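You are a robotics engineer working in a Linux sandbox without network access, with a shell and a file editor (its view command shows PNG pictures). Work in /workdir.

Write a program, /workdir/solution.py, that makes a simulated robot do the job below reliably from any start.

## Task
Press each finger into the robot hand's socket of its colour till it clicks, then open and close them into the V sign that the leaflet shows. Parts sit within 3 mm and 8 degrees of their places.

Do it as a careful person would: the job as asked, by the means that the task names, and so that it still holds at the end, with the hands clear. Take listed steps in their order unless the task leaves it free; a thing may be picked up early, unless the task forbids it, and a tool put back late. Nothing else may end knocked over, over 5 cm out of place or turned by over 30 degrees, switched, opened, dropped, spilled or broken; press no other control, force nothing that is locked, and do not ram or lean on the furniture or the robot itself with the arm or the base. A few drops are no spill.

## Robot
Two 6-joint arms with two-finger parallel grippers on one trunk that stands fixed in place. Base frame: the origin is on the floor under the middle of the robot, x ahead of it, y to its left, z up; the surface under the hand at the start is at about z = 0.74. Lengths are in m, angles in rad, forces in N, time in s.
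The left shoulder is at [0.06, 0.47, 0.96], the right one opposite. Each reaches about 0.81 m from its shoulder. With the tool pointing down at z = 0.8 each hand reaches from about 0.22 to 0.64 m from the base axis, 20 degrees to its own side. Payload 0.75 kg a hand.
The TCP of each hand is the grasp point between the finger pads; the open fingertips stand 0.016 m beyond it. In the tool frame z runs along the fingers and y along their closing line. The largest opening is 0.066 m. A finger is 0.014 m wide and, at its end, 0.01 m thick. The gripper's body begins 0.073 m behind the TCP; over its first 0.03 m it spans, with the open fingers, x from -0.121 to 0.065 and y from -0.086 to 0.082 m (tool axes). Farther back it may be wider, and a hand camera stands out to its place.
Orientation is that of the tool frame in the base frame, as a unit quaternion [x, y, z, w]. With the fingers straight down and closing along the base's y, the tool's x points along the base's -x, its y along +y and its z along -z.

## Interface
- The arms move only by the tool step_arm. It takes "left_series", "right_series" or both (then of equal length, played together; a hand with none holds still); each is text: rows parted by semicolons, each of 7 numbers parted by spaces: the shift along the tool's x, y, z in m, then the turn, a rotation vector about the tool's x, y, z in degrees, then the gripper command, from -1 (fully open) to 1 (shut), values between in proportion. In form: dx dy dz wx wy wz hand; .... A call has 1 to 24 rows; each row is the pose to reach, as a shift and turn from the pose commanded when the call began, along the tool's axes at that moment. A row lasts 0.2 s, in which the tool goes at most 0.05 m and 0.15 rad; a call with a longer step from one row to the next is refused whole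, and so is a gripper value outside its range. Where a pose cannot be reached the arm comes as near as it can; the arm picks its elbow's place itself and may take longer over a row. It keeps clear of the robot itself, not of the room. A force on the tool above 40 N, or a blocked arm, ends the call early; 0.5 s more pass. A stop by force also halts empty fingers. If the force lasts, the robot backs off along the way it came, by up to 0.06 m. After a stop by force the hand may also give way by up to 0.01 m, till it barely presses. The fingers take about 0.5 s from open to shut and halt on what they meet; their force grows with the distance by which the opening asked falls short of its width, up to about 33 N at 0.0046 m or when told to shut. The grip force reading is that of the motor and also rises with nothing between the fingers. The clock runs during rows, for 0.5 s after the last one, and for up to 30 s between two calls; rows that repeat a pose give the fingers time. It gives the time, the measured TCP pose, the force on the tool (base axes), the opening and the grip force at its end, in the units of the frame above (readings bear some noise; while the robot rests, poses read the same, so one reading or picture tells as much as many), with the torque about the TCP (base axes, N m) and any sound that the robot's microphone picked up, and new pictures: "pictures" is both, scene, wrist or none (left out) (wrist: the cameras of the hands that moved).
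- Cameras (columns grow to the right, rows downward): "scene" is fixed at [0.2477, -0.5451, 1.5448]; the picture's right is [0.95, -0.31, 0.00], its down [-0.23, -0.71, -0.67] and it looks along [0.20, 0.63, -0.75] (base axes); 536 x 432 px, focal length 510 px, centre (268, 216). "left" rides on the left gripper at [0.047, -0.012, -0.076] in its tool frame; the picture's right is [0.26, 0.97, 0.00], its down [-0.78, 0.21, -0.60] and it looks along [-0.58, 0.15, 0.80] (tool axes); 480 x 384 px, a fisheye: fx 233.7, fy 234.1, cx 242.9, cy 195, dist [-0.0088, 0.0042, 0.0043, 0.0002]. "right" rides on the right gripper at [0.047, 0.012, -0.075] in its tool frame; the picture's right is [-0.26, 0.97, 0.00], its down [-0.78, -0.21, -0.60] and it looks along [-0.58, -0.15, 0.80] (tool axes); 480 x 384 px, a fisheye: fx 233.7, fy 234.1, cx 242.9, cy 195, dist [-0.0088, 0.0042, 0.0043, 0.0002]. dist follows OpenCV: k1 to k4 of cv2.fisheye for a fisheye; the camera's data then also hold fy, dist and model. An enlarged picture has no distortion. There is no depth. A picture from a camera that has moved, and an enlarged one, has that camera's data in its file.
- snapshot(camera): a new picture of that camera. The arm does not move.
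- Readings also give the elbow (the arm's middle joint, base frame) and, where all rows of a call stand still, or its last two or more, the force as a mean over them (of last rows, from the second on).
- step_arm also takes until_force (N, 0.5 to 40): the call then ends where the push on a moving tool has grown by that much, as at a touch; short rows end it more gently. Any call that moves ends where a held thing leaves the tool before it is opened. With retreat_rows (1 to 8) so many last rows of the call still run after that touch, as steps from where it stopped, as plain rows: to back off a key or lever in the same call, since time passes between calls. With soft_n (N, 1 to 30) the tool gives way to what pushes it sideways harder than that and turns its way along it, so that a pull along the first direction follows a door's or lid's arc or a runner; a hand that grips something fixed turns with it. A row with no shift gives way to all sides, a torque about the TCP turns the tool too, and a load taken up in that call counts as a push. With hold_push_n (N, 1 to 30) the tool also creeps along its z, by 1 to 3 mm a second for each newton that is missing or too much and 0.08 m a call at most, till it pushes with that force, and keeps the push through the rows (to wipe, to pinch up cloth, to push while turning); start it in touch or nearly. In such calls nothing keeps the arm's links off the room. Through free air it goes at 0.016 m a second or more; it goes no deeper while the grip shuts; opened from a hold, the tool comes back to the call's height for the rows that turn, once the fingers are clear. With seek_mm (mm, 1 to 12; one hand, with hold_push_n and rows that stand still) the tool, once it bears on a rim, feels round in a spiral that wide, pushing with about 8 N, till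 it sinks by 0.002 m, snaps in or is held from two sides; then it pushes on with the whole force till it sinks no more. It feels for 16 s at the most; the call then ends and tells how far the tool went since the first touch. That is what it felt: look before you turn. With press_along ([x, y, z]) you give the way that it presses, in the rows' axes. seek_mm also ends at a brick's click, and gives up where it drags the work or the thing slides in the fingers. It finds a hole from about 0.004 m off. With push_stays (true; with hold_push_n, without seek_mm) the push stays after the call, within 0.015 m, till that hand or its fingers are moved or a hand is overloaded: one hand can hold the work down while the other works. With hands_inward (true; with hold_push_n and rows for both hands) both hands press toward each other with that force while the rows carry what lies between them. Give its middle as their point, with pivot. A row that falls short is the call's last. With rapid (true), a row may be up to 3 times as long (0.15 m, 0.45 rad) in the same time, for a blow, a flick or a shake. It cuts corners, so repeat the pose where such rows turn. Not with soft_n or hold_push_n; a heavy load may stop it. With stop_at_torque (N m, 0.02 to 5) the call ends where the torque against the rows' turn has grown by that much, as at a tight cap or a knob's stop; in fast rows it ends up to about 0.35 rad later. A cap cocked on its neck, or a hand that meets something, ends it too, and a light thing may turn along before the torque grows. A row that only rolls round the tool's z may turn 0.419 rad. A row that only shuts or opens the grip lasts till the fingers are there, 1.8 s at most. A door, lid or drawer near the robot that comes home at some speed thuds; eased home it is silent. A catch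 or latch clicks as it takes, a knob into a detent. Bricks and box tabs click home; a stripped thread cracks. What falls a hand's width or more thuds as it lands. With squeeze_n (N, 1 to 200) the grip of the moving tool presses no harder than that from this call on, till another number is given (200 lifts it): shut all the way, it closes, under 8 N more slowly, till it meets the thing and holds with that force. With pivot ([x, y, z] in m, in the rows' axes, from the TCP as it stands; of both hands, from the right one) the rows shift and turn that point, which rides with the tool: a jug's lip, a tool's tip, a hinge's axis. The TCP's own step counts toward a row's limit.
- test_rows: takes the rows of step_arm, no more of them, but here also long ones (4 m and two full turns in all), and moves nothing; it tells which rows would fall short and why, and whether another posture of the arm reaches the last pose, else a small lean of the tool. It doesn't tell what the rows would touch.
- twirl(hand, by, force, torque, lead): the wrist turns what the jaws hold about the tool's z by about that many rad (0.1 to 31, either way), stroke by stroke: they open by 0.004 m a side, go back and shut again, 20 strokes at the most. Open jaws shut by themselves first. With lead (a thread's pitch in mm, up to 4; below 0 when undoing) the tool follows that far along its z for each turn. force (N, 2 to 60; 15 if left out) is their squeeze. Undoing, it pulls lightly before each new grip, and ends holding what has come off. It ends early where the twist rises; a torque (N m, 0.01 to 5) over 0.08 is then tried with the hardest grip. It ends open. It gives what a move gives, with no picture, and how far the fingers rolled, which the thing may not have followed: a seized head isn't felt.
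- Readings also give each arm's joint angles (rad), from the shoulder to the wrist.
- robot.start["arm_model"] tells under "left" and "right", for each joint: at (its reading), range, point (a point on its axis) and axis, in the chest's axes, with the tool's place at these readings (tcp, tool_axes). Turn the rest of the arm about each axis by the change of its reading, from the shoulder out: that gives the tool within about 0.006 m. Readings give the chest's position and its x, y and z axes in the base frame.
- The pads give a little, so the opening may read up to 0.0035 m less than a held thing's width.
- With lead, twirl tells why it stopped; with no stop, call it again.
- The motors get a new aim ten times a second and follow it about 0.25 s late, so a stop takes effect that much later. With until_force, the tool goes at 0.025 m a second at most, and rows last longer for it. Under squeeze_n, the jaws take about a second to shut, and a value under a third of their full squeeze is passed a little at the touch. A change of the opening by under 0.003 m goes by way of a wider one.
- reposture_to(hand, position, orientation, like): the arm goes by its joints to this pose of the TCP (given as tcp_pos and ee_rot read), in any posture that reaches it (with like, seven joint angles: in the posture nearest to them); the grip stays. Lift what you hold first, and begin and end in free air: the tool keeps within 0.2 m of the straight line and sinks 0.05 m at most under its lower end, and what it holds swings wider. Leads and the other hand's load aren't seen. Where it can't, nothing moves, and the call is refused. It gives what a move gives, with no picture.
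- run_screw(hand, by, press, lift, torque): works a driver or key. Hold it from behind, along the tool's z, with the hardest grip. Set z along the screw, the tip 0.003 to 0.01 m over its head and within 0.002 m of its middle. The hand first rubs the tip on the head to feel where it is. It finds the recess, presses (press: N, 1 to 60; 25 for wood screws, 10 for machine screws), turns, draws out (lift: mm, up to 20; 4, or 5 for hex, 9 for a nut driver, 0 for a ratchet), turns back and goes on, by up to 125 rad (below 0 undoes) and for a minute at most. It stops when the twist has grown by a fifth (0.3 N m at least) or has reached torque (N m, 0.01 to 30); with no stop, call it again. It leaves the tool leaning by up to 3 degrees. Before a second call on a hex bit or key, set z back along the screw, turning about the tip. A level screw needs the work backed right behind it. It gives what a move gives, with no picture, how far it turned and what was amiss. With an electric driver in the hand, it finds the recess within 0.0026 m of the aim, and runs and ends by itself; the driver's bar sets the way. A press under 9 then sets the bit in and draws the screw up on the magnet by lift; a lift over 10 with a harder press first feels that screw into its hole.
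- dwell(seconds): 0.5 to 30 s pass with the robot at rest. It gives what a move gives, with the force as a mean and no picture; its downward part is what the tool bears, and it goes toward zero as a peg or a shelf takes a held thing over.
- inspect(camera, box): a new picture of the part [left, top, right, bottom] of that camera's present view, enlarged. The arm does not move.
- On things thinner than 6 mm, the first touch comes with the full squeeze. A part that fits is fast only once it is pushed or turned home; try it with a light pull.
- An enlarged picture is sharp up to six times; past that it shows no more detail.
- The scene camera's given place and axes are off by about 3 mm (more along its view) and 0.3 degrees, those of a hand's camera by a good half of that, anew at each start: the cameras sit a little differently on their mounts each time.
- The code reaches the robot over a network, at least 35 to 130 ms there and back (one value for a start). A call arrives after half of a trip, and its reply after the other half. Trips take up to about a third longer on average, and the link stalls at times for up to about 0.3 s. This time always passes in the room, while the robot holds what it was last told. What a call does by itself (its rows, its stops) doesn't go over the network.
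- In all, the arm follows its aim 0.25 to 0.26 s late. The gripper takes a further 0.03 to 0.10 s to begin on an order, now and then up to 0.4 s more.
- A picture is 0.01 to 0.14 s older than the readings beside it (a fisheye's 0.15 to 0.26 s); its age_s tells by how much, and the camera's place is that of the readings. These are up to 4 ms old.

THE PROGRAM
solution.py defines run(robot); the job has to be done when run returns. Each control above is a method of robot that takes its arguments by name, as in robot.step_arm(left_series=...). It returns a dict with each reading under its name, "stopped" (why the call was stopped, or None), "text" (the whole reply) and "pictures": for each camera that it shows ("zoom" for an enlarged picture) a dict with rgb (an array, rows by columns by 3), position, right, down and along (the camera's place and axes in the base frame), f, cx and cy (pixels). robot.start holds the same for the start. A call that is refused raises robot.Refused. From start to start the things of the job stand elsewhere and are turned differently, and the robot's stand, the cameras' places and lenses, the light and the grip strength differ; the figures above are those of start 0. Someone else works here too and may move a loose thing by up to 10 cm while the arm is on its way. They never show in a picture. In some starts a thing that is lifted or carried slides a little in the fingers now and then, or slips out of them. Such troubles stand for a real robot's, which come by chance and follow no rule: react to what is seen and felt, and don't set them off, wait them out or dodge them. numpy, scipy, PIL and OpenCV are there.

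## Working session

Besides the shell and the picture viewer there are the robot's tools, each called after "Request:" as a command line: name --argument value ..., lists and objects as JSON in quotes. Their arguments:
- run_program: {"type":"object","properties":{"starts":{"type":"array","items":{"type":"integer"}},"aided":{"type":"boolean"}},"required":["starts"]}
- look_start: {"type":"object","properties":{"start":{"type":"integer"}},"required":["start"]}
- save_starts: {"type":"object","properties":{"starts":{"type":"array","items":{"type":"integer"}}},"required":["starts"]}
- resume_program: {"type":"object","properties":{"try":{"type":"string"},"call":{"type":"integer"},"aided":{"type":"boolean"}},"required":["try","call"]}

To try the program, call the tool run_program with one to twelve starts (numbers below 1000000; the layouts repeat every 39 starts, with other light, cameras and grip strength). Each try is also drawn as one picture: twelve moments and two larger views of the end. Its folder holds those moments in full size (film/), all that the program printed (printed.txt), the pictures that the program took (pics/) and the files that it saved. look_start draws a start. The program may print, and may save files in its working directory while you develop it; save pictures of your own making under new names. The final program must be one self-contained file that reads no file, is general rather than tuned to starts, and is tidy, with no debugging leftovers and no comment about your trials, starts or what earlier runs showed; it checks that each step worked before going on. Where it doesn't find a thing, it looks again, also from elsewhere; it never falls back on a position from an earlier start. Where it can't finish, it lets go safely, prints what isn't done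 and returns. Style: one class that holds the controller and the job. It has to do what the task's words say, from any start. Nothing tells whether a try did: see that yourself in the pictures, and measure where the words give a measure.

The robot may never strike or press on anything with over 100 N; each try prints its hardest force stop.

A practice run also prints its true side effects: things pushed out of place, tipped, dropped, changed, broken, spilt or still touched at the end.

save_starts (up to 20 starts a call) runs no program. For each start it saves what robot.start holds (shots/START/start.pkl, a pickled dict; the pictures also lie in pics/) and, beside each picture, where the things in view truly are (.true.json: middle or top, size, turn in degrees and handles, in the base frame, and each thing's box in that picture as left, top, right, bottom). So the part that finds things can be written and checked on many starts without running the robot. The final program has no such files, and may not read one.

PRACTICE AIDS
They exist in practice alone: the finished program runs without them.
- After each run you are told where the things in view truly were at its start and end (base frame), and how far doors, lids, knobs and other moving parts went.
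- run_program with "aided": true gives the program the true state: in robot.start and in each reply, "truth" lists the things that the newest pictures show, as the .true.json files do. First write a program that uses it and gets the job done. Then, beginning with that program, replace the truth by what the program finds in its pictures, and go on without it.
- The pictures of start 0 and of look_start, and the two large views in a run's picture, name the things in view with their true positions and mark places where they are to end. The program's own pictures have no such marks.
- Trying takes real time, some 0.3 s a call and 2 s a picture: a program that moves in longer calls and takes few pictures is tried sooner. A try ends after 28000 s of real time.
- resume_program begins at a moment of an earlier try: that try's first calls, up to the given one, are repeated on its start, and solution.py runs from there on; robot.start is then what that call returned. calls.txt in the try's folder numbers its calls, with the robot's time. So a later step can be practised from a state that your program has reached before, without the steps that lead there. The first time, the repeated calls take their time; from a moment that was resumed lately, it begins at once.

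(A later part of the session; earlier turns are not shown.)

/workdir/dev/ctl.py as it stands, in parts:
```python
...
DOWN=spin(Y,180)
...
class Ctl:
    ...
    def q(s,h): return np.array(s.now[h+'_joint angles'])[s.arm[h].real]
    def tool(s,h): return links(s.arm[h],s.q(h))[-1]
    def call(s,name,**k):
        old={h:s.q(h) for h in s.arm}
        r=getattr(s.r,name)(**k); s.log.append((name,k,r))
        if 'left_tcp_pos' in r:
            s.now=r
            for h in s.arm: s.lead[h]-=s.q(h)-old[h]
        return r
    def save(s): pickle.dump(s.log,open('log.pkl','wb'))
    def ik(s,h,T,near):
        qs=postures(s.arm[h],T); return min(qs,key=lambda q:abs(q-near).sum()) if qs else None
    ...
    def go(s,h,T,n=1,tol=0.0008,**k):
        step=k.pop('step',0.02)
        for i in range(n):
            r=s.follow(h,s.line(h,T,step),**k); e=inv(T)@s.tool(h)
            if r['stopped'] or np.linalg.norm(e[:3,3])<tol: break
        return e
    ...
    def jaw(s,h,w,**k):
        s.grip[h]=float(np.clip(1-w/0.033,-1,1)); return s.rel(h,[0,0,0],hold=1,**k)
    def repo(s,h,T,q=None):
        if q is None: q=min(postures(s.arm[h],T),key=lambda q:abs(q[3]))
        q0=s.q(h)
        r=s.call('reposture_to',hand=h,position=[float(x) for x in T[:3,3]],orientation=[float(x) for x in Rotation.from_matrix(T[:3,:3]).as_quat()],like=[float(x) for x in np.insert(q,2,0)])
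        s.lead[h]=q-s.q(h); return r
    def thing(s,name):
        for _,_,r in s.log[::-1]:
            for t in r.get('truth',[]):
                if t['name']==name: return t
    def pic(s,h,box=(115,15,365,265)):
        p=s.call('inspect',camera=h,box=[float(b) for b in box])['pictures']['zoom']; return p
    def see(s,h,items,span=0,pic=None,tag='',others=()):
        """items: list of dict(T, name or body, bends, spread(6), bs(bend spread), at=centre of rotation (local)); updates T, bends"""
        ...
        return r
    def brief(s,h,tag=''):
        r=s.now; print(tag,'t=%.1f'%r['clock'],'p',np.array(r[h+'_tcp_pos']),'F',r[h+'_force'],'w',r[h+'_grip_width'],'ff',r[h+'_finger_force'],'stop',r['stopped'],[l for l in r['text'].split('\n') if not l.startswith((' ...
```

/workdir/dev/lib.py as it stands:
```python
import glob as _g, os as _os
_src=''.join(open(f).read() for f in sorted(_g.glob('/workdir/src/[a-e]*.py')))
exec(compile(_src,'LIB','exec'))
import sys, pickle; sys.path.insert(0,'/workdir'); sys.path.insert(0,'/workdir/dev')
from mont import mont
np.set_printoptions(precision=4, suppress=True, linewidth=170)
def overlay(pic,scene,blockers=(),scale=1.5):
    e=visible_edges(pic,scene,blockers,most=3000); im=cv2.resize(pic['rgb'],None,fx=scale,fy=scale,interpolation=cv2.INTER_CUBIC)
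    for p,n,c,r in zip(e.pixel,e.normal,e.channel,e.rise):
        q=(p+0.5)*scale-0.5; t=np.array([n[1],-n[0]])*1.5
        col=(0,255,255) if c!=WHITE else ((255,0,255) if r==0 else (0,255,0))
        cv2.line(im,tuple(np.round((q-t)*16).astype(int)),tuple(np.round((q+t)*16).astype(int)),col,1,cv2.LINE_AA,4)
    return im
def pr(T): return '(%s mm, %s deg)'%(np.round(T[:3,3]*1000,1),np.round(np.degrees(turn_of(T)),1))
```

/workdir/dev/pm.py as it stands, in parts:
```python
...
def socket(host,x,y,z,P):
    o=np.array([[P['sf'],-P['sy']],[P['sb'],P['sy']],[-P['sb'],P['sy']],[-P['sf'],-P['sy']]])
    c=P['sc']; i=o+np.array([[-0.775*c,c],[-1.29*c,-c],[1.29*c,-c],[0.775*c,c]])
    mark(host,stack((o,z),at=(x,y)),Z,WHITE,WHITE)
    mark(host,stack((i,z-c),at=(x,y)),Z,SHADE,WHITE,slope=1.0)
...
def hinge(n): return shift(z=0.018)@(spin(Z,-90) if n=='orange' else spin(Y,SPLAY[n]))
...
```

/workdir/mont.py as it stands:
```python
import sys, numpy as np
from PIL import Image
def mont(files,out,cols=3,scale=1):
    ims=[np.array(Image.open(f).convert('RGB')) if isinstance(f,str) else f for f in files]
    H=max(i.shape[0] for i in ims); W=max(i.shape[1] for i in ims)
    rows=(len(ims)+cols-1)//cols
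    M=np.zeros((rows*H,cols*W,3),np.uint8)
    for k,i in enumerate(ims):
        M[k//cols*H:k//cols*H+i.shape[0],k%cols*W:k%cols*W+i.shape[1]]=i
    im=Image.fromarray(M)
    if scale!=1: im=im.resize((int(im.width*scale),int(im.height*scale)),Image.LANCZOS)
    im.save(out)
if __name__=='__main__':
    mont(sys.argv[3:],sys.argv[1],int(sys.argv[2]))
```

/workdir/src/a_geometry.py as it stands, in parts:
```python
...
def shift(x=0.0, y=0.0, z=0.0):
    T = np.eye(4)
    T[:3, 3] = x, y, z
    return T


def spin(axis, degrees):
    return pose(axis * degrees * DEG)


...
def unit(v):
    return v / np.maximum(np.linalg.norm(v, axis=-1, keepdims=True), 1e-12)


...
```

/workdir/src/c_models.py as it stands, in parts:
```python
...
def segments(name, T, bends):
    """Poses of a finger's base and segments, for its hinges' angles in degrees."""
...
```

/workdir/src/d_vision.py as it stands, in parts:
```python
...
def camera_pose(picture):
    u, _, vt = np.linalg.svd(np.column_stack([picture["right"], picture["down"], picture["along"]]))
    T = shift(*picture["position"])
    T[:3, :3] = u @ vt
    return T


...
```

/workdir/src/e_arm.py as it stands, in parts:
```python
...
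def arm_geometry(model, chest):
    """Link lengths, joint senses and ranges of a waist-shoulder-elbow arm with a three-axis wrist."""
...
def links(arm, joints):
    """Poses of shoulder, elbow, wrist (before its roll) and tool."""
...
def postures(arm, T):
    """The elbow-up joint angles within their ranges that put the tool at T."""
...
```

View /workdir/tmp/m.png

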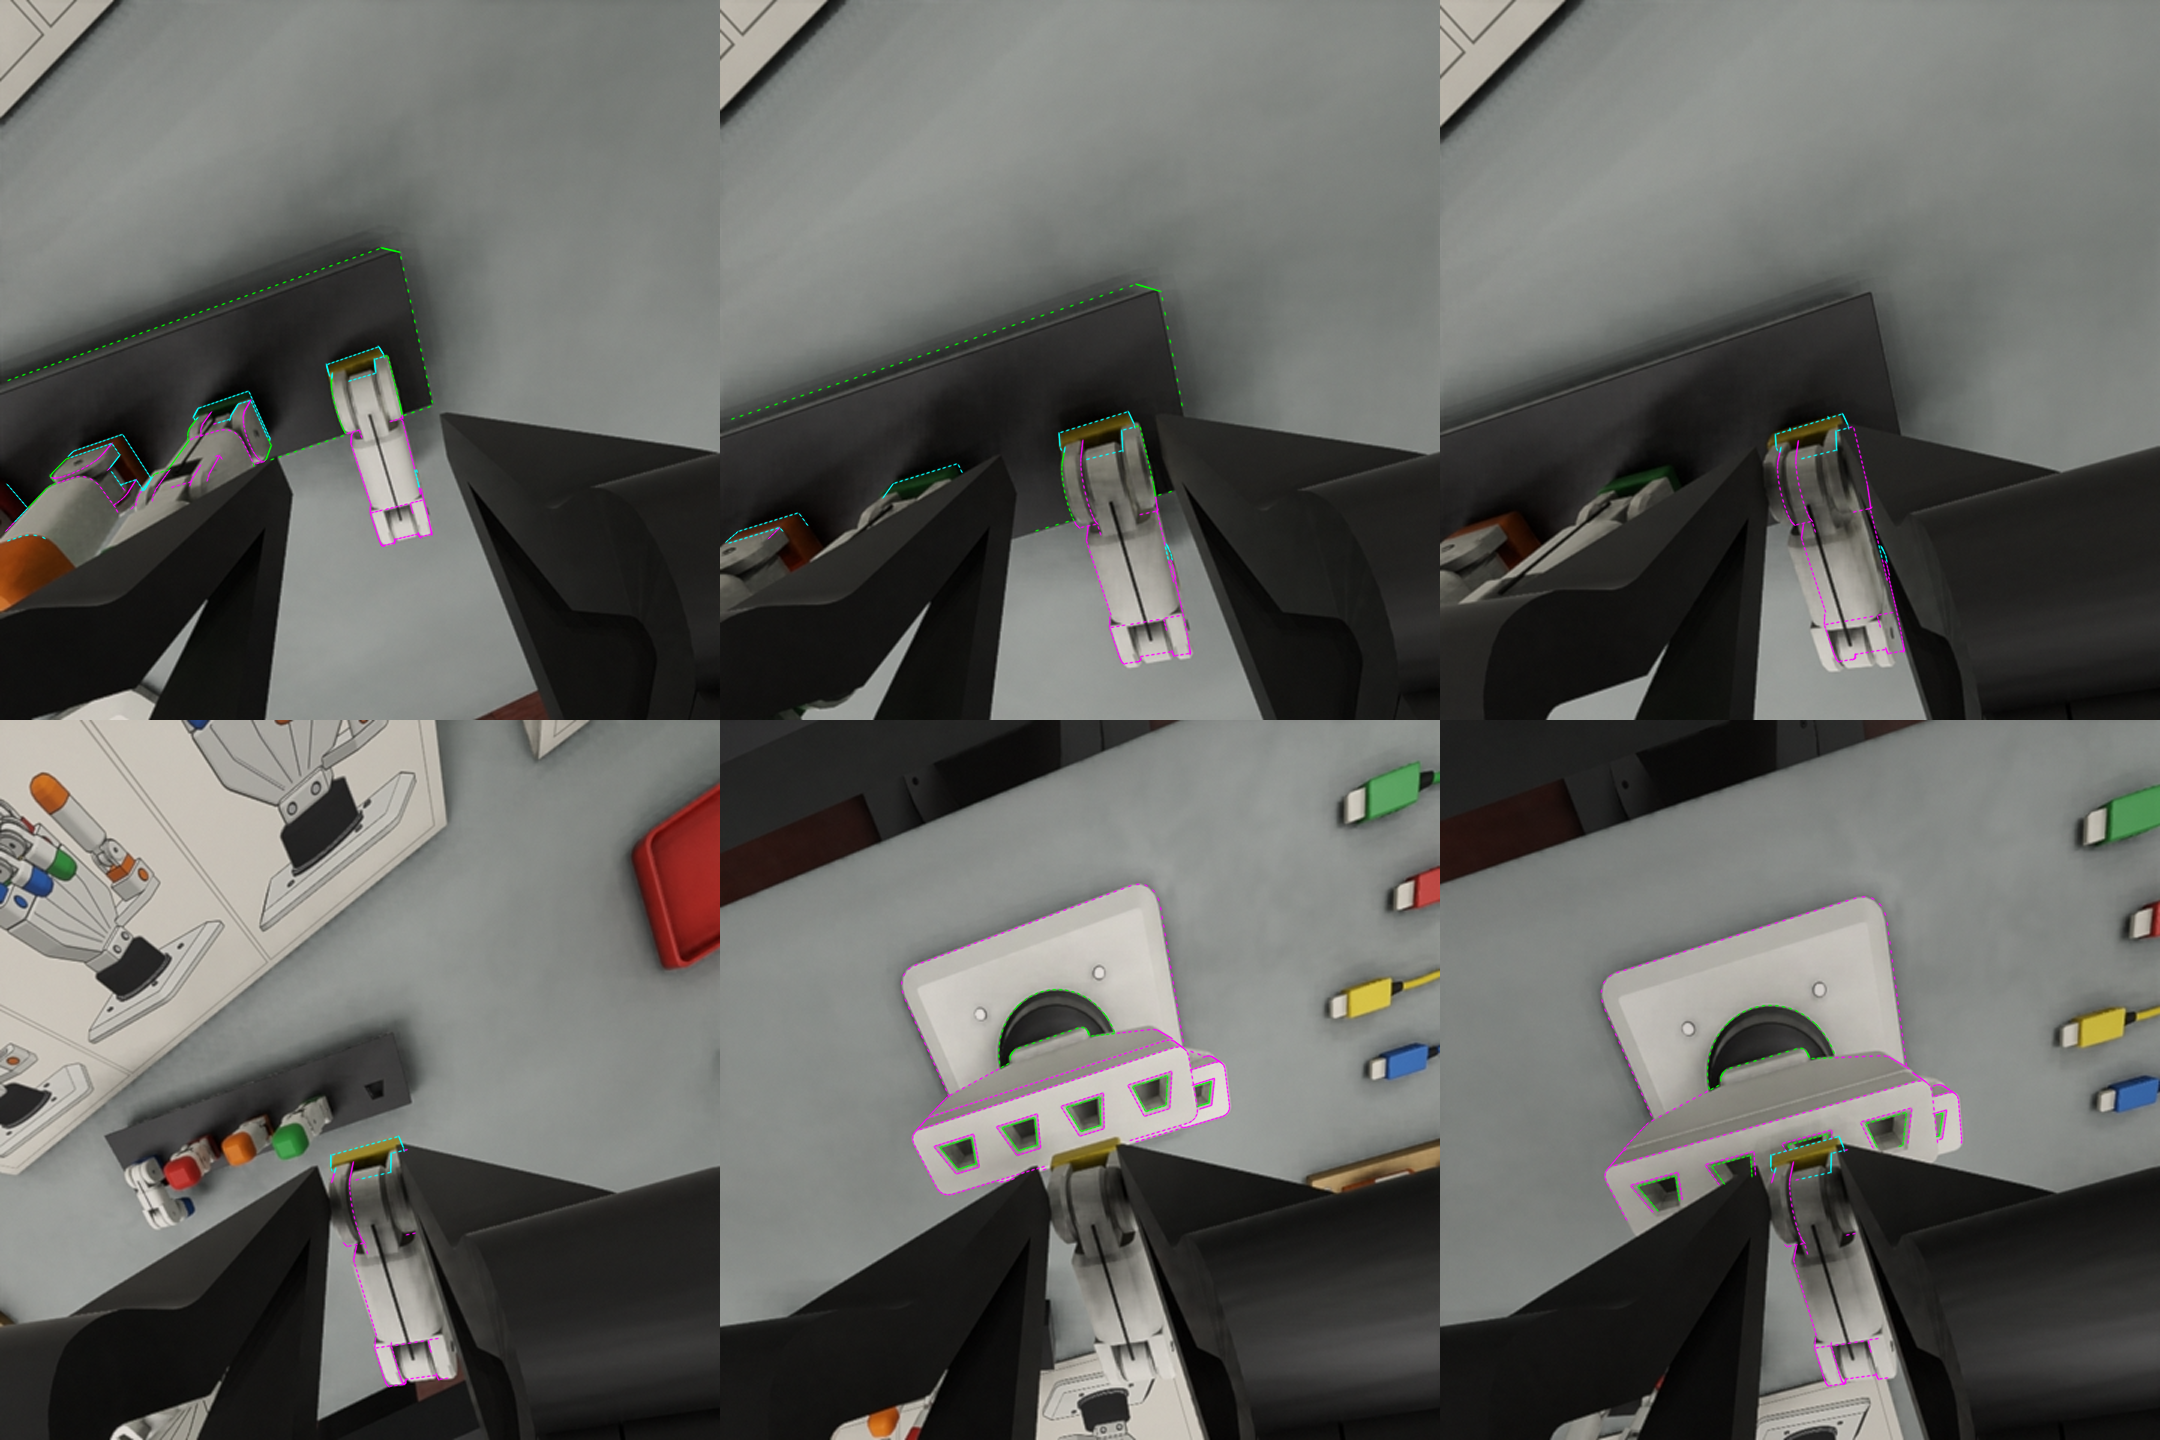

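```bash
cd /workdir && cat > dev/layouts.py <<'EOF'
import json,glob,numpy as np
def layout(s):
    th={}
    for f in glob.glob(f'/workdir/shots/{s}/pics/*.true.json'):
        for t in json.load(open(f))['things']: th[t['name']]=t
    return th
if __name__=='__main__':
  for s in range(39):
    th=layout(s); H=th.get('printed robot hand')
    if H is None: print(s,'no hand'); continue
    out=[]
    for y in (0.47,-0.47):
        v=np.array([0.06,y])-H['centre'][:2]; az=(np.degrees(np.arctan2(v[1],v[0]))-H['yaw']+180)%360-180
        out.append('%.3f az %4d'%(np.linalg.norm(v),az))
    T=th.get('printed thumb')
    print('%2d'%s,H['centre'][:2],'yaw %4d'%H['yaw'],'| L',out[0],'| R',out[1],'| rack',T and (T['centre'][:2],T['yaw']))
EOF
python3 dev/layouts.py
```

```text
 0 [0.438, 0.141] yaw   -3 | L 0.501 az  141 | R 0.718 az -118 | rack ([0.475, -0.169], -56.0)
 1 [0.484, 0.108] yaw  -66 | L 0.558 az -154 | R 0.717 az  -60 | rack ([0.537, -0.15], -84.0)
 2 [0.438, 0.132] yaw  101 | L 0.507 az   37 | R 0.711 az  136 | rack ([0.503, -0.203], -51.0)
 3 [0.354, 0.136] yaw  -18 | L 0.445 az  149 | R 0.674 az  -97 | rack ([0.456, -0.167], -125.0)
 4 [0.308, -0.009] yaw   90 | L 0.539 az   27 | R 0.523 az  151 | rack ([0.476, -0.199], -104.0)
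 5 [0.413, 0.133] yaw   56 | L 0.488 az   80 | R 0.699 az -176 | rack ([0.435, -0.176], -98.0)
 6 [0.344, 0.102] yaw  111 | L 0.465 az   16 | R 0.639 az  132 | rack ([0.356, -0.215], -96.0)
 7 [0.39, 0.074] yaw -147 | L 0.515 az  -83 | R 0.636 az   25 | rack ([0.368, -0.192], -86.0)
 8 [0.37, 0.096] yaw  -31 | L 0.486 az  160 | R 0.645 az  -87 | rack ([0.314, -0.193], -82.0)
 9 [0.469, 0.207] yaw  -54 | L 0.486 az -158 | R 0.791 az  -67 | rack ([0.442, -0.091], -57.0)
10 [0.366, 0.049] yaw   97 | L 0.520 az   29 | R 0.602 az  142 | rack ([0.318, -0.2], -81.0)
11 [0.305, 0.201] yaw   83 | L 0.364 az   49 | R 0.714 az  166 | rack ([0.425, -0.077], -86.0)
12 [0.463, 0.143] yaw -166 | L 0.519 az  -53 | R 0.734 az   42 | rack ([0.378, -0.068], -117.0)
13 [0.495, 0.115] yaw   18 | L 0.561 az  122 | R 0.729 az -144 | rack ([0.395, -0.112], -94.0)
14 [0.456, 0.012] yaw  -35 | L 0.605 az  165 | R 0.624 az  -94 | rack ([0.403, -0.256], -119.0)
15 [0.562, 0.018] yaw   80 | L 0.676 az   58 | R 0.700 az  144 | rack ([0.332, -0.184], -90.0)
16 [0.473, 0.181] yaw  103 | L 0.504 az   42 | R 0.771 az  134 | rack ([0.351, -0.081], -87.0)
17 [0.516, 0.181] yaw    8 | L 0.540 az  139 | R 0.795 az -133 | rack ([0.543, -0.165], -67.0)
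18 [0.354, -0.066] yaw   90 | L 0.611 az   28 | R 0.500 az  143 | rack ([0.474, -0.164], -99.0)
19 [0.482, 0.134] yaw  129 | L 0.539 az   12 | R 0.737 az  106 | rack ([0.393, -0.104], -92.0)
20 [0.4, 0.079] yaw  -19 | L 0.518 az  150 | R 0.646 az -102 | rack ([0.343, -0.179], -66.0)
21 [0.436, 0.13] yaw  -96 | L 0.507 az -126 | R 0.708 az  -26 | rack ([0.467, -0.104], -77.0)
22 [0.338, 0.065] yaw  -27 | L 0.491 az  151 | R 0.603 az  -90 | rack ([0.394, -0.189], -119.0)
23 [0.437, 0.122] yaw -172 | L 0.513 az  -50 | R 0.702 az   49 | rack ([0.344, -0.125], -84.0)
24 [0.359, 0.1] yaw   84 | L 0.476 az   44 | R 0.644 az  158 | rack ([0.385, -0.114], -114.0)
25 [0.347, 0.121] yaw  169 | L 0.452 az  -39 | R 0.657 az   75 | rack ([0.423, -0.154], -98.0)
26 [0.363, 0.129] yaw   10 | L 0.456 az  121 | R 0.671 az -126 | rack ([0.441, -0.166], -97.0)
27 [0.391, 0.064] yaw -145 | L 0.524 az  -85 | R 0.628 az   23 | rack ([0.504, -0.204], -89.0)
28 [0.367, 0.071] yaw  -32 | L 0.503 az  159 | R 0.622 az  -87 | rack ([0.51, -0.261], -61.0)
29 [0.434, 0.047] yaw  -17 | L 0.565 az  148 | R 0.638 az -108 | rack ([0.384, -0.212], -104.0)
30 [0.418, 0.193] yaw   26 | L 0.453 az  116 | R 0.753 az -144 | rack ([0.432, -0.165], -63.0)
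31 [0.446, 0.124] yaw  154 | L 0.518 az  -15 | R 0.708 az   82 | rack ([0.487, -0.135], -103.0)
32 [0.424, 0.028] yaw   37 | L 0.573 az   92 | R 0.617 az -163 | rack ([0.329, -0.266], -87.0)
33 [0.439, 0.223] yaw  151 | L 0.452 az   -4 | R 0.790 az   90 | rack ([0.451, -0.094], -112.0)
34 [0.426, 0.18] yaw -109 | L 0.467 az -109 | R 0.746 az  -10 | rack ([0.4, -0.17], -114.0)
35 [0.399, 0.103] yaw -115 | L 0.500 az -112 | R 0.666 az   -5 | rack ([0.446, -0.149], -78.0)
36 [0.373, 0.103] yaw  174 | L 0.482 az  -43 | R 0.653 az   67 | rack ([0.535, -0.151], -72.0)
37 [0.511, 0.199] yaw -108 | L 0.526 az -103 | R 0.807 az  -15 | rack ([0.426, -0.087], -114.0)
38 [0.568, -0.089] yaw   89 | L 0.755 az   43 | R 0.635 az  127 | rack ([0.347, -0.15], -80.0)
```

```bash
cd /workdir && tail -8 runs/011_start4/calls.txt | cut -c1-150 && python3 - <<'EOF'
import re
s=open('/workdir/dev/ctl.py').read()
s=s.replace("""            for h in s.arm: s.lead[h]-=s.q(h)-old[h]
""","""            for h in s.arm:
                s.lead[h]-=s.q(h)-old[h]
                if r['stopped'] and h+'_series' in k: s.lead[h][:]=0
""").replace("('left_','right_','clock','chest','truth')","('left_','right_','clock','chest','truth','right joints','left joints','stops so')")
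s=s.replace("    def brief(","""    def bends(s,n,cam):
        s.call('snapshot',camera=cam); w=dict(blue='little finger',red='index finger',green='ring finger',yellow='long finger',orange='thumb')[n]
        return [s.thing(w+x)['now'] for x in (' link',' tip') if s.thing(w+x)]
    def brief(""")
open('/workdir/dev/ctl.py','w').write(s)
EOF
cat > solution.py <<'EOF'
import sys; sys.path.insert(0,'/workdir/dev')
from ctl import *
def run(robot):
    d=Ctl(robot)
    try: exp(d)
    finally: d.save()
def exp(d):
    h='right'; H=shift(0.308,-0.009,0.896)@spin(Z,90); n='yellow'; S=FINGERS[n]
    d.jaw(h,0.032); d.go(h,d.tool(h)@shift(z=-0.03))
    hand=dict(T=H,body=HAND,spread=[3,3,3,8,8,8],at=S.socket[:3,3],**{'with':[(n,S.socket,(85,85))]})
    def pt(b,s=0.034): return segments(n,hand['T']@S.socket,b)[2]@shift(z=s)
    def at(b,s=0.034,o=(0,0,0)):
        T=hand['T']@S.socket@S.hinge@spin(Z,-90)@DOWN; T[:3,3]=pt(b,s)[:3,3]+(hand['T']@S.socket@S.hinge)[:3,:3]@o; return T@shift(z=-0.008)
    d.go(h,at((85,85))@shift(z=-0.06),2); d.see(h,[hand],40)
    d.go(h,at((85,85))@shift(z=-0.03),2); d.see(h,[hand],10)
    print(pr(d.go(h,at((85,85)),2))); d.jaw(h,0,squeeze_n=10); d.brief(h,'shut'); print(d.bends(n,h))
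    for b in [(85,70),(80,55),(70,45),(60,40),(50,35),(40,30),(30,25),(20,20),(10,10),(0,0)]:
        e=d.go(h,at(b),step=0.006); d.brief(h); print(b,d.bends(n,h),pr(e))
    for i in range(3):
        d.go(h,at((0,0),o=(0,0,0.003*(i+1)))); d.brief(h); print(d.bends(n,h))
    d.pic(h)
    d.jaw(h,0.032); d.go(h,at((0,0),o=(0,0,0.04))); d.jaw(h,0)
    # push the back of the fingertip forward
    d.go(h,at((0,0),o=(0,0.03,0.04))); d.go(h,at((0,0),o=(0,0.03,0.003)))
    for i in range(12):
        d.go(h,at((0,0),o=(0,0.022-0.005*i,0.003)),step=0.003); d.brief(h); print(22-5*i,d.bends(n,h))
    d.pic(h)
EOF
```

```text
51 58.0 s inspect
52 59.8 s step_arm
53 61.0 s step_arm
54 61.1 s inspect
55 61.5 s inspect
56 63.9 s step_arm
57 65.3 s step_arm
58 65.4 s inspect
```

Request:
resume_program --try "011_start4" --call 58 --aided true

```text
start 4: the program ran to its end; ended at 126 s after 69 calls; force stops 1, the hardest at 40 N; side effects: wh long link2 is still touched; picture: runs/012_start4/film.png
truly, at the start (base frame, m): printed robot hand middle [0.308, -0.009, 0.818], turned 90.0 degrees; printed index finger middle [0.488, -0.155, 0.78], turned -104.0 degrees; printed long finger middle [0.453, -0.288, 0.78], turned -104.0 degrees; printed ring finger middle [0.465, -0.244, 0.78], turned -104.0 degrees; printed little finger middle [0.498, -0.11, 0.78], turned -104.0 degrees; printed thumb middle [0.476, -0.199, 0.78], turned -104.0 degrees; yellow plug middle [0.331, 0.177, 0.746], turned 180.0 degrees; little finger tip middle [0.463, -0.102, 0.782], turned to 85.0 degrees (shut 0.0, open 95.0); little finger link middle [0.481, -0.105, 0.795], turned to 85.0 degrees (shut 0.0, open 95.0); blue plug middle [0.376, 0.202, 0.746], turned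 180.0 degrees; index finger tip middle [0.485, -0.166, 0.85], turned to 0.0 degrees (shut 0.0, open 95.0); green plug middle [0.241, 0.185, 0.746], turned 180.0 degrees; red plug middle [0.286, 0.212, 0.746], turned 180.0 degrees; index finger link middle [0.487, -0.159, 0.814], turned to 0.0 degrees (shut 0.0, open 95.0); ring finger tip middle [0.467, -0.237, 0.852], turned to 0.0 degrees (shut 0.0, open 95.0); thumb tip middle [0.476, -0.199, 0.82], turned to 0.0 degrees (shut 0.0, open 95.0)
truly, at the end (base frame, m): printed robot hand middle [0.319, -0.008, 0.818], turned 90.0 degrees; printed index finger middle [0.486, -0.156, 0.78], turned -106.0 degrees; printed long finger middle [0.319, 0.003, 0.9], turned 90.0 degrees; printed ring finger middle [0.462, -0.244, 0.781], turned -106.0 degrees; printed little finger middle [0.498, -0.111, 0.78], turned -106.0 degrees; printed thumb middle [0.474, -0.2, 0.78], turned -105.0 degrees; long finger tip middle [0.351, -0.004, 0.969], turned to 0.8 degrees (shut 0.0, open 95.0); long finger link middle [0.33, 0.0, 0.934], turned to 29.6 degrees (shut 0.0, open 95.0); index finger tip middle [0.482, -0.168, 0.85], turned to 0.0 degrees (shut 0.0, open 95.0); little finger tip middle [0.462, -0.103, 0.782], turned to 85.0 degrees (shut 0.0, open 95.0); little finger link middle [0.481, -0.106, 0.795], turned to 85.1 degrees (shut 0.0, open 95.0); index finger link middle [0.485, -0.16, 0.814], turned to 0.0 degrees (shut 0.0, open 95.0); thumb tip middle [0.474, -0.2, 0.82], turned to 0.0 degrees (shut 0.0, open 95.0); ring finger tip middle [0.463, -0.232, 0.852], turned to 4.9 degrees (shut 0.0, open 95.0); ring finger link middle [0.463, -0.239, 0.815], turned to 0.0 degrees (shut 0.0, open 95.0); yellow plug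 middle [0.331, 0.177, 0.746], turned 180.0 degrees
truly, parts that move: little finger tip turns from 0 (shut) to 95 (open) degrees: 85 at the start, 85 to 85 on the way, 85 at the end; little finger link turns from 0 (shut) to 95 (open) degrees: 85 at the start, 85 to 85.1 on the way, 85.1 at the end; index finger tip turns from 0 (shut) to 95 (open) degrees: 0 at the start, 0 to 0 on the way, 0 at the end; index finger link turns from 0 (shut) to 95 (open) degrees: 0 at the start, 0 to 0 on the way, 0 at the end; ring finger tip turns from 0 (shut) to 95 (open) degrees: 0 at the start, 0 to 4.9 on the way, 4.9 at the end; thumb tip turns from 0 (shut) to 95 (open) degrees: 0 at the start, 0 to 0 on the way, 0 at the end; ring finger link turns from 0 (shut) to 95 (open) degrees: 0 at the start, 0 to 0 on the way, 0 at the end; long finger link turns from 0 (shut) to 95 (open) degrees: 85 at the start, -0 to 85.4 on the way, 29.6 at the end
.0 stop stopped in row 5 (right hand): the force on the tool passed its limit at 40 N (the readings are from after the stop); the commanded pose is now the measured one ['stopped in row 5 (right hand): the force on the tool passed its limit at 40 N (the readings are from after the stop); the commanded pose is now the measured one']
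(40, 30) [33.0, 92.8] ([-4.3 -3.1 28.8] mm, [1.4 1.1 0.3] deg)
 t=91.7 p [ 0.3524 -0.0045  0.981 ] F [7.9, 16.7, -3.6] w 0.0187 ff 7.3 stop None []
(30, 25) [10.3, 48.9] ([4.4 2.3 2.3] mm, [-0.2  0.5 -0.1] deg)
 t=93.7 p [ 0.3407 -0.008   0.9922] F [6.3, 15.8, -3.8] w 0.0173 ff 8.2 stop None []
(20, 20) [9.7, 32.4] ([3.  0.7 0.7] mm, [ 0.3 -0.  -0.6] deg)
 t=95.2 p [ 0.3281 -0.012   0.9986] F [9.4, 15.1, -3.8] w 0.0171 ff 9.0 stop None []
(10, 10) [-0.0, 29.8] ([-1.7 -1.3  1. ] mm, [ 0.1 -0.2 -0.2] deg)
 t=96.9 p [ 0.3107 -0.012   1.0047] F [7.4, 10.8, -4.2] w 0.017 ff 7.8 stop None []
(0, 0) [-0.0, 7.8] ([-3.9 -0.3 -2. ] mm, [-0.2 -0.7  0.4] deg)
 t=98.0 p [ 0.3066 -0.0123  1.0059] F [3.7, 5.5, -6.8] w 0.017 ff 8.1 stop None []
[-0.0, 5.5]
 t=99.1 p [ 0.3056 -0.0135  1.0068] F [2.8, 3.3, -10.0] w 0.017 ff 8.1 stop None []
[-0.0, 3.9]
 t=100.3 p [ 0.3062 -0.0131  1.0119] F [0.5, -0.2, -12.1] w 0.0171 ff 7.9 stop None []
[-0.0, 1.0]
 t=110.0 p [ 0.2837 -0.0138  1.0032] F [-5.2, -8.0, -2.7] w 0.0001 ff 6.3 stop None []
22 [0.2, 0.5]
 t=111.5 p [ 0.2897 -0.0123  1.0058] F [-4.2, -8.8, -2.4] w 0.0001 ff 6.8 stop None []
17 [0.2, 0.5]
 t=112.8 p [ 0.2944 -0.0119  1.0059] F [-5.5, -8.5, -3.6] w 0.0001 ff 6.7 stop None []
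12 [0.2, 0.5]
 t=114.1 p [ 0.2994 -0.0112  1.003 ] F [-3.7, -6.2, -1.1] w 0.0001 ff 5.9 stop None []
7 [0.2, 0.5]
 t=115.6 p [ 0.3042 -0.0109  1.0033] F [-5.2, -8.0, -2.8] w 0.0001 ff 6.6 stop None []
2 [2.0, 0.6]
 t=117.2 p [ 0.3092 -0.0111  1.0033] F [-6.0, -7.8, -4.3] w 0.0001 ff 6.7 stop None []
-3 [5.9, 0.6]
 t=118.5 p [ 0.3157 -0.0098  1.005 ] F [-6.0, -8.3, -3.6] w 0.0001 ff 6.7 stop None []
-8 [10.8, 0.6]
 t=119.8 p [ 0.3206 -0.0107  1.0043] F [-3.8, -5.7, -0.7] w 0.0001 ff 6.7 stop None []
-13 [14.7, 0.6]
 t=121.1 p [ 0.3248 -0.01    1.0038] F [-6.4, -9.2, -3.6] w 0.0001 ff 6.8 stop None []
-18 [18.1, 0.7]
 t=122.5 p [ 0.3299 -0.0105  1.0027] F [-4.3, -4.9, 0.0] w 0.0001 ff 6.8 stop None []
-23 [22.0, 0.7]
 t=123.9 p [ 0.3354 -0.0102  1.0033] F [-7.0, -9.6, -3.5] w 0.0001 ff 6.2 stop None []
-28 [25.6, 0.7]
 t=125.3 p [ 0.341  -0.0118  1.0026] F [-7.6, -9.3, -3.6] w 0.0001 ff 7.1 stop None []
-33 [29.6, 0.8]
```

```bash
cd /workdir && head -20 runs/012_start4/printed.txt | cut -c1-150; ls runs/012_start4/pics | head -50 | tr '\n' ' '; python3 mont.py tmp/m.png 4 $(ls runs/012_start4/pics/*right.png | sed -n '2,13p')
```

```text
see 1  share 0.78 x [ 0.3 -1.6  2.2 -0.9  2.6  2.8] err [0.1 0.1 0.1 0.1 0.1 0.3]
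see 2  share 0.72 x [-0.1 -0.1 -0.1 -0.2 -0.2  0. ] err [0.1 0.1 0.1 0.1 0.1 0.2]
([ 1.5 -0.6  2.5] mm, [0.2 0.2 0.1] deg)
shut t=79.0 p [0.3549 0.0072 0.8938] F [-5.4, -6.0, 0.1] w 0.0183 ff 9.6 stop None []
[83.3, 85.0]
 t=80.3 p [0.3583 0.0067 0.8927] F [-10.7, -13.6, 0.0] w 0.0185 ff 9.5 stop None []
(85, 70) [84.4, 85.0] ([ 6.1 -0.   5.4] mm, [ 0.8  0.9 -0.6] deg)
 t=82.0 p [0.3716 0.0066 0.8997] F [-3.4, 0.3, 2.7] w 0.0186 ff 10.5 stop None []
(80, 55) [76.5, 86.8] ([2.6 0.5 9.1] mm, [ 0.7  0.8 -0.2] deg)
 t=83.9 p [0.3758 0.0048 0.9162] F [-2.5, 3.1, -7.1] w 0.0186 ff 10.3 stop None []
(70, 45) [57.2, 93.2] ([2.7 0.4 9.4] mm, [0.7 0.7 0.5] deg)
 t=85.9 p [0.378  0.0017 0.937 ] F [-2.4, 5.5, -9.3] w 0.0208 ff 10.9 stop None []
(60, 40) [34.8, 93.3] ([-0.4  0.2  4. ] mm, [0.3 0.3 0.7] deg)
 t=87.6 p [ 0.3757 -0.0018  0.9404] F [13.3, 25.5, -6.0] w 0.0209 ff 11.0 stop None []
(50, 35) [32.6, 92.8] ([-1.4 -1.9 15.3] mm, [0.8 0.6 0.2] deg)
STOP stopped in row 5 (right hand): the force on the tool passed its limit at 40 N (the readings are from after the stop); the commanded pose is now t
 t=89.2 p [ 0.3709 -0.003   0.9407] F [-1.8, 0.4, -2.4] w 0.0207 ff 11.0 stop stopped in row 5 (right hand): the force on the tool passed its limit at
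(40, 30) [33.0, 92.8] ([-4.3 -3.1 28.8] mm, [1.4 1.1 0.3] deg)
 t=91.7 p [ 0.3524 -0.0045  0.981 ] F [7.9, 16.7, -3.6] w 0.0187 ff 7.3 stop None []
(30, 25) [10.3, 48.9] ([4.4 2.3 2.3] mm, [-0.2  0.5 -0.1] deg)
070_zoom.json 070_zoom.png 076_zoom.json 076_zoom.png 079_zoom.json 079_zoom.png 084_right.json 084_right.png 086_right.json 086_right.png 089_right.json 089_right.png 091_right.json 091_right.png 093_right.json 093_right.png 096_right.json 096_right.png 098_right.json 098_right.png 100_right.json 100_right.png 103_right.json 103_right.png 105_right.json 105_right.png 107_right.json 107_right.png 109_right.json 109_right.png 112_right.json 112_right.png 114_right.json 114_right.png 115_zoom.json 115_zoom.png 123_right.json 123_right.png 126_right.json 126_right.png 128_right.json 128_right.png 130_right.json 130_right.png 132_right.json 132_right.png 134_right.json 134_right.png 137_right.json 137_right.png 
```

View /workdir/tmp/m.png

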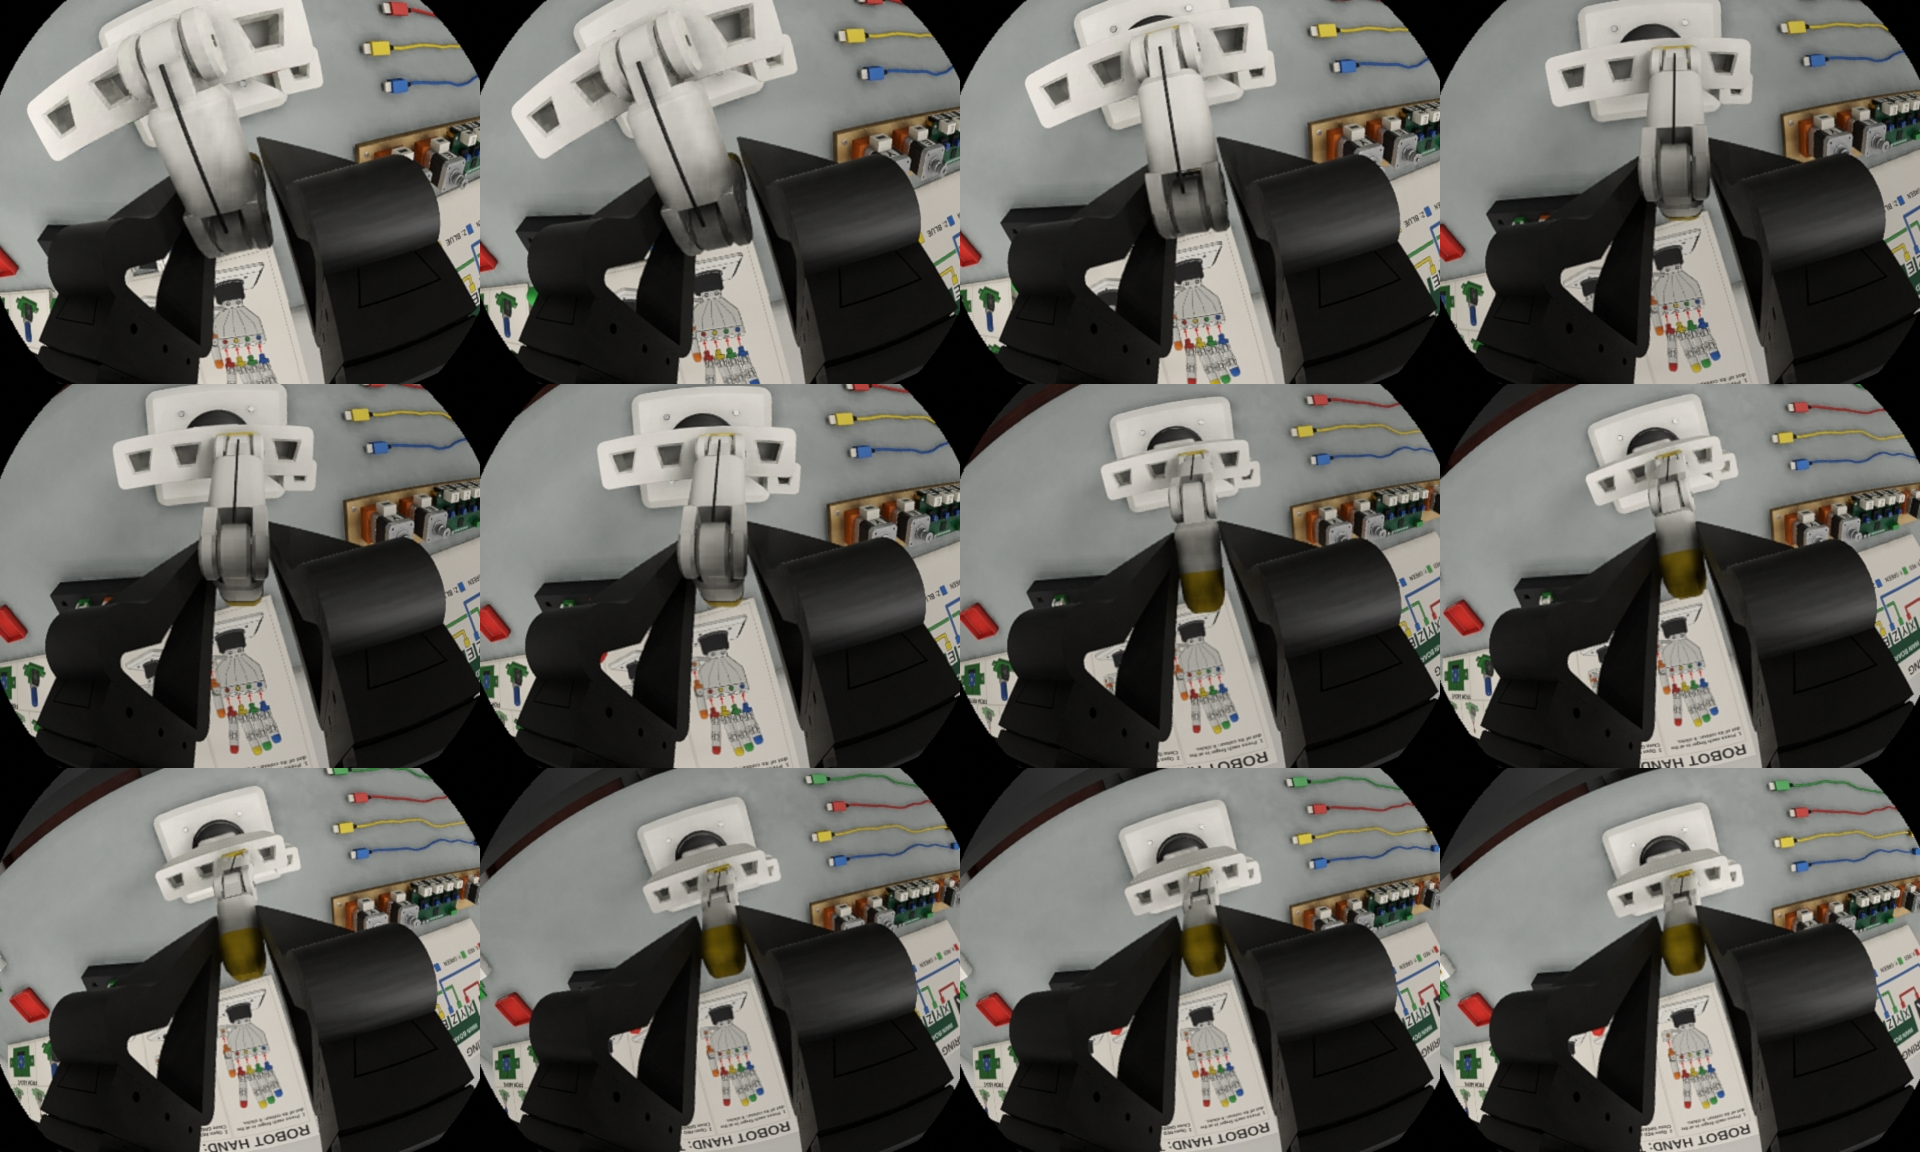

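```bash
cd /workdir && python3 - <<'EOF'
import sys; sys.path.insert(0,'dev')
from lib import *
log=pickle.load(open('runs/012_start4/log.pkl','rb')); st=pickle.load(open('shots/4/start.pkl','rb'))
arm=arm_geometry(st['arm_model']['right'],np.array(st['chest position'])); print(arm.crook,arm.limits.T,arm.sense)
for n,k,r in log[1:44]:
    if n=='step_arm':
        q=np.array(r['right_joint angles'])[arm.real]; w=links(arm,q)[2][:3,3]-arm.shoulder
        print(r['clock'],q,'span %.3f'%np.linalg.norm(w),r['right_force'],[l[:170] for l in r['text'].split('\n') if 'reach' in l or 'short' in l])
EOF
python3 mont.py tmp/m.png 1 runs/012_start4/film.png
```

```text
0.19583817744523296 [[-3.0543 -1.8151  0.0349 -3.0543 -1.8326 -3.0543]
 [ 3.0543  1.2217  3.1067  3.0543  2.1991  3.0543]] [1. 1. 1. 1. 1. 1.]
66.5 [1.04  0.569 1.096 0.124 1.412 0.976] span 0.546 [1.7, 3.0, -2.0] []
67.7 [1.033 0.508 1.021 0.122 1.494 0.983] span 0.555 [-0.6, 0.3, -4.1] []
69.3 [0.976 0.642 0.908 0.075 1.452 0.974] span 0.568 [-6.2, -9.0, -1.6] []
70.5 [0.976 0.682 0.899 0.066 1.459 0.969] span 0.569 [-4.6, -5.9, -0.4] []
72.9 [0.977 0.686 0.986 0.086 1.354 0.927] span 0.559 [-0.1, 1.2, 2.5] []
73.9 [0.979 0.686 1.007 0.099 1.34  0.922] span 0.557 [4.7, 7.5, -0.5] []
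76.0 [0.984 0.716 1.047 0.099 1.258 0.92 ] span 0.552 [0.7, 0.9, 2.2] []
77.0 [0.984 0.717 1.044 0.096 1.265 0.927] span 0.552 [-5.1, -7.7, -1.4] []
79.0 [0.986 0.717 1.038 0.094 1.267 0.927] span 0.553 [-5.4, -6.0, 0.1] []
80.3 [0.977 0.742 0.998 0.101 1.302 0.909] span 0.558 [-10.7, -13.6, 0.0] []
82.0 [0.958 0.768 0.927 0.101 1.346 0.901] span 0.566 [-3.4, 0.3, 2.7] []
83.9 [0.949 0.764 0.878 0.099 1.4   0.909] span 0.571 [-2.5, 3.1, -7.1] []
85.9 [0.942 0.742 0.85  0.098 1.44  0.911] span 0.574 [-2.4, 5.5, -9.3] []
87.6 [0.944 0.731 0.857 0.096 1.454 0.906] span 0.573 [13.3, 25.5, -6.0] []
89.2 [0.949 0.724 0.867 0.096 1.463 0.911] span 0.572 [-1.8, 0.4, -2.4] []
91.7 [0.974 0.635 0.897 0.101 1.491 0.935] span 0.569 [7.9, 16.7, -3.6] []
93.7 [0.993 0.592 0.934 0.087 1.497 0.946] span 0.565 [6.3, 15.8, -3.8] []
95.2 [1.011 0.541 0.997 0.084 1.478 0.97 ] span 0.558 [9.4, 15.1, -3.8] []
96.9 [1.042 0.494 1.056 0.075 1.456 1.011] span 0.551 [7.4, 10.8, -4.2] []
98.0 [1.045 0.492 1.056 0.082 1.464 1.009] span 0.551 [3.7, 5.5, -6.8] []
99.1 [1.045 0.49  1.054 0.086 1.477 1.007] span 0.551 [2.8, 3.3, -10.0] []
100.3 [1.044 0.49  1.038 0.084 1.487 1.007] span 0.553 [0.5, -0.2, -12.1] []
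101.7 [1.044 0.485 1.026 0.086 1.499 1.007] span 0.554 [0.5, -0.1, -3.1] []
102.9 [1.04  0.478 0.939 0.082 1.585 1.012] span 0.565 [-1.5, -1.6, -4.1] []
105.7 [1.038 0.476 0.934 0.082 1.587 1.011] span 0.565 [5.1, 8.8, 3.0] []
106.9 [1.091 0.401 1.044 0.08  1.541 1.054] span 0.552 [5.2, 9.1, 4.2] []
```

View /workdir/tmp/m.png

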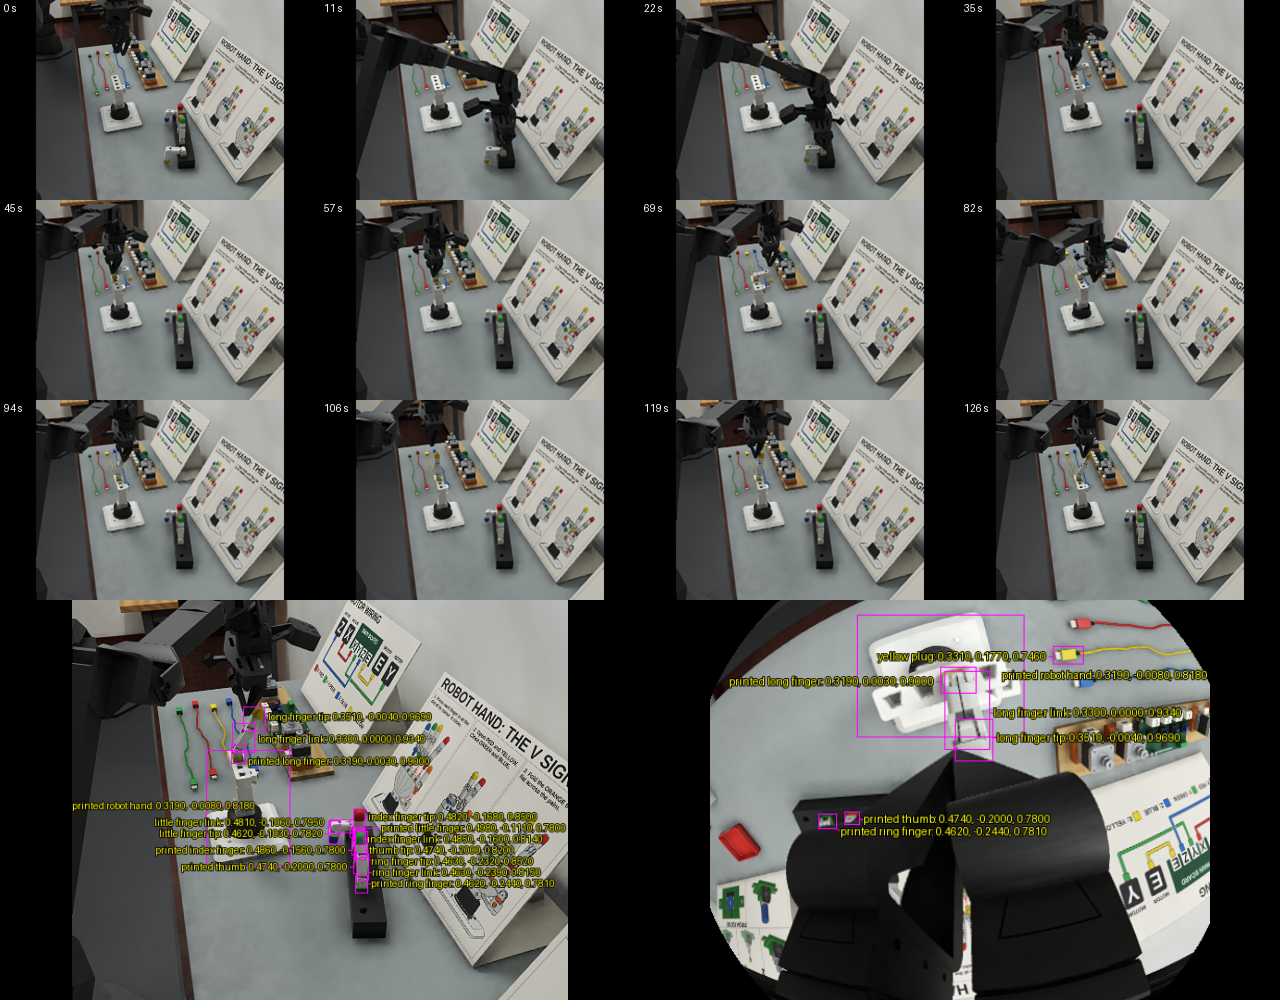

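```bash
cd /workdir && python3 - <<'EOF'
import sys; sys.path.insert(0,'dev')
from layouts import *
names={}
for s in range(39):
    th=layout(s)
    for n,t in th.items(): names.setdefault(n,[]).append((s,t))
for n,v in names.items():
    if 'size' in v[0][1] and 'printed' not in n:
        c=np.array([t['centre'] for s,t in v]); y=[t['yaw'] for s,t in v]
        print(n,len(v),'size',v[0][1]['size'],'x',c[:,0].min(),c[:,0].max(),'y',c[:,1].min(),c[:,1].max(),'z',v[0][1]['foot_top_z'],'yaw',min(y),max(y),'tilt',v[0][1]['tilt'])
for n in names:
    if 'leaflet' in n or 'card' in n or 'sheet' in n:
        print(n,[(s,t['centre'][:2],t['yaw']) for s,t in names[n]])
EOF
ls runs/004_start12/pics | tr '\n' ' '
```

```text
yellow plug 12 size [0.015, 0.013, 0.041] x 0.331 0.431 y 0.177 0.377 z [0.74, 0.753] yaw -180.0 180.0 tilt 90
green plug 8 size [0.015, 0.013, 0.041] x 0.241 0.341 y 0.185 0.385 z [0.74, 0.753] yaw -180.0 180.0 tilt 90
red plug 5 size [0.015, 0.013, 0.041] x 0.286 0.386 y 0.212 0.362 z [0.74, 0.753] yaw -180.0 180.0 tilt 90
new nozzle 2 size [0.016, 0.016, 0.041] x 0.416 0.416 y -0.455 -0.405 z [0.746, 0.787] yaw 90.0 90.0 tilt 0
finger holder 28 size [0.23, 0.05, 0.036] x 0.321 0.517 y -0.26 -0.072 z [0.74, 0.776] yaw -119.0 -51.0 tilt 0
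blue plug 5 size [0.015, 0.013, 0.041] x 0.376 0.476 y 0.202 0.352 z [0.74, 0.753] yaw -180.0 180.0 tilt 90
heater cover 1 size [0.032, 0.034, 0.04] x 0.456 0.456 y -0.53 -0.53 z [0.798, 0.838] yaw -90.0 -90.0 tilt 0
000_left.json 000_left.png 000_right.json 000_right.png 000_scene.json 000_scene.png 001_zoom.json 001_zoom.png 002_zoom.json 002_zoom.png 003_zoom.json 003_zoom.png 004_zoom.json 004_zoom.png 005_zoom.json 005_zoom.png 006_zoom.json 006_zoom.png 007_zoom.json 007_zoom.png 008_zoom.json 008_zoom.png 
```

```bash
cd /workdir && cat > solution.py <<'EOF'
import sys; sys.path.insert(0,'/workdir/dev')
from ctl import *
def run(robot):
    d=Ctl(robot)
    try: exp(d)
    finally: d.save()
def aim(d,h,eye,target,roll=0):
    "tool pose whose camera sits at eye and looks at target"
    M=inv(d.tool(h))@camera_pose(d.r.start['pictures'][h]) if not hasattr(d,'M') else d.M[h]
    z=unit(np.array(target)-eye); x=unit(np.cross(z,Z)); C=np.eye(4); C[:3,:3]=np.c_[x,np.cross(z,x),z]; C[:3,3]=eye
    return C@spin(Z,roll)@inv(M)
def exp(d):
    d.M={h:inv(d.tool(h))@camera_pose(d.r.start['pictures'][h]) for h in d.arm}
    d.repo('left',shift(0.3,0.45,1.1)@DOWN)
    for eye,t in (((0.40,-0.18,1.03),(0.62,-0.18,0.90)),((0.42,-0.28,1.0),(0.62,-0.28,0.89))):
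      for roll in (180,0):
        T=aim(d,'right',np.array(eye),t,roll)
        if postures(d.arm['right'],T):
            try: d.repo('right',T); d.call('dwell',seconds=0.5); d.pic('right',(140,90,350,300)); d.call('snapshot',camera='right'); break
            except d.r.Refused as e: print(e)
    d.repo('right',shift(0.3,-0.4,1.15)@DOWN)
    P=np.array([0.42,-0.05,1.08])
    for roll in (180,0):
        T=aim(d,'left',P+[-0.02,0.30,0.12],P+[0,0,0.09],roll)
        if postures(d.arm['left'],T): d.repo('left',T); break
    for w in (0.066,0.018):
      for yaw in (0,45,90,180):
        T=shift(*P)@spin(Z,yaw+20)@DOWN
        if postures(d.arm['right'],T):
            d.repo('right',T); d.jaw('right',w); d.pic('left',(135,90,355,310))
EOF
```

```text
(no output)
```

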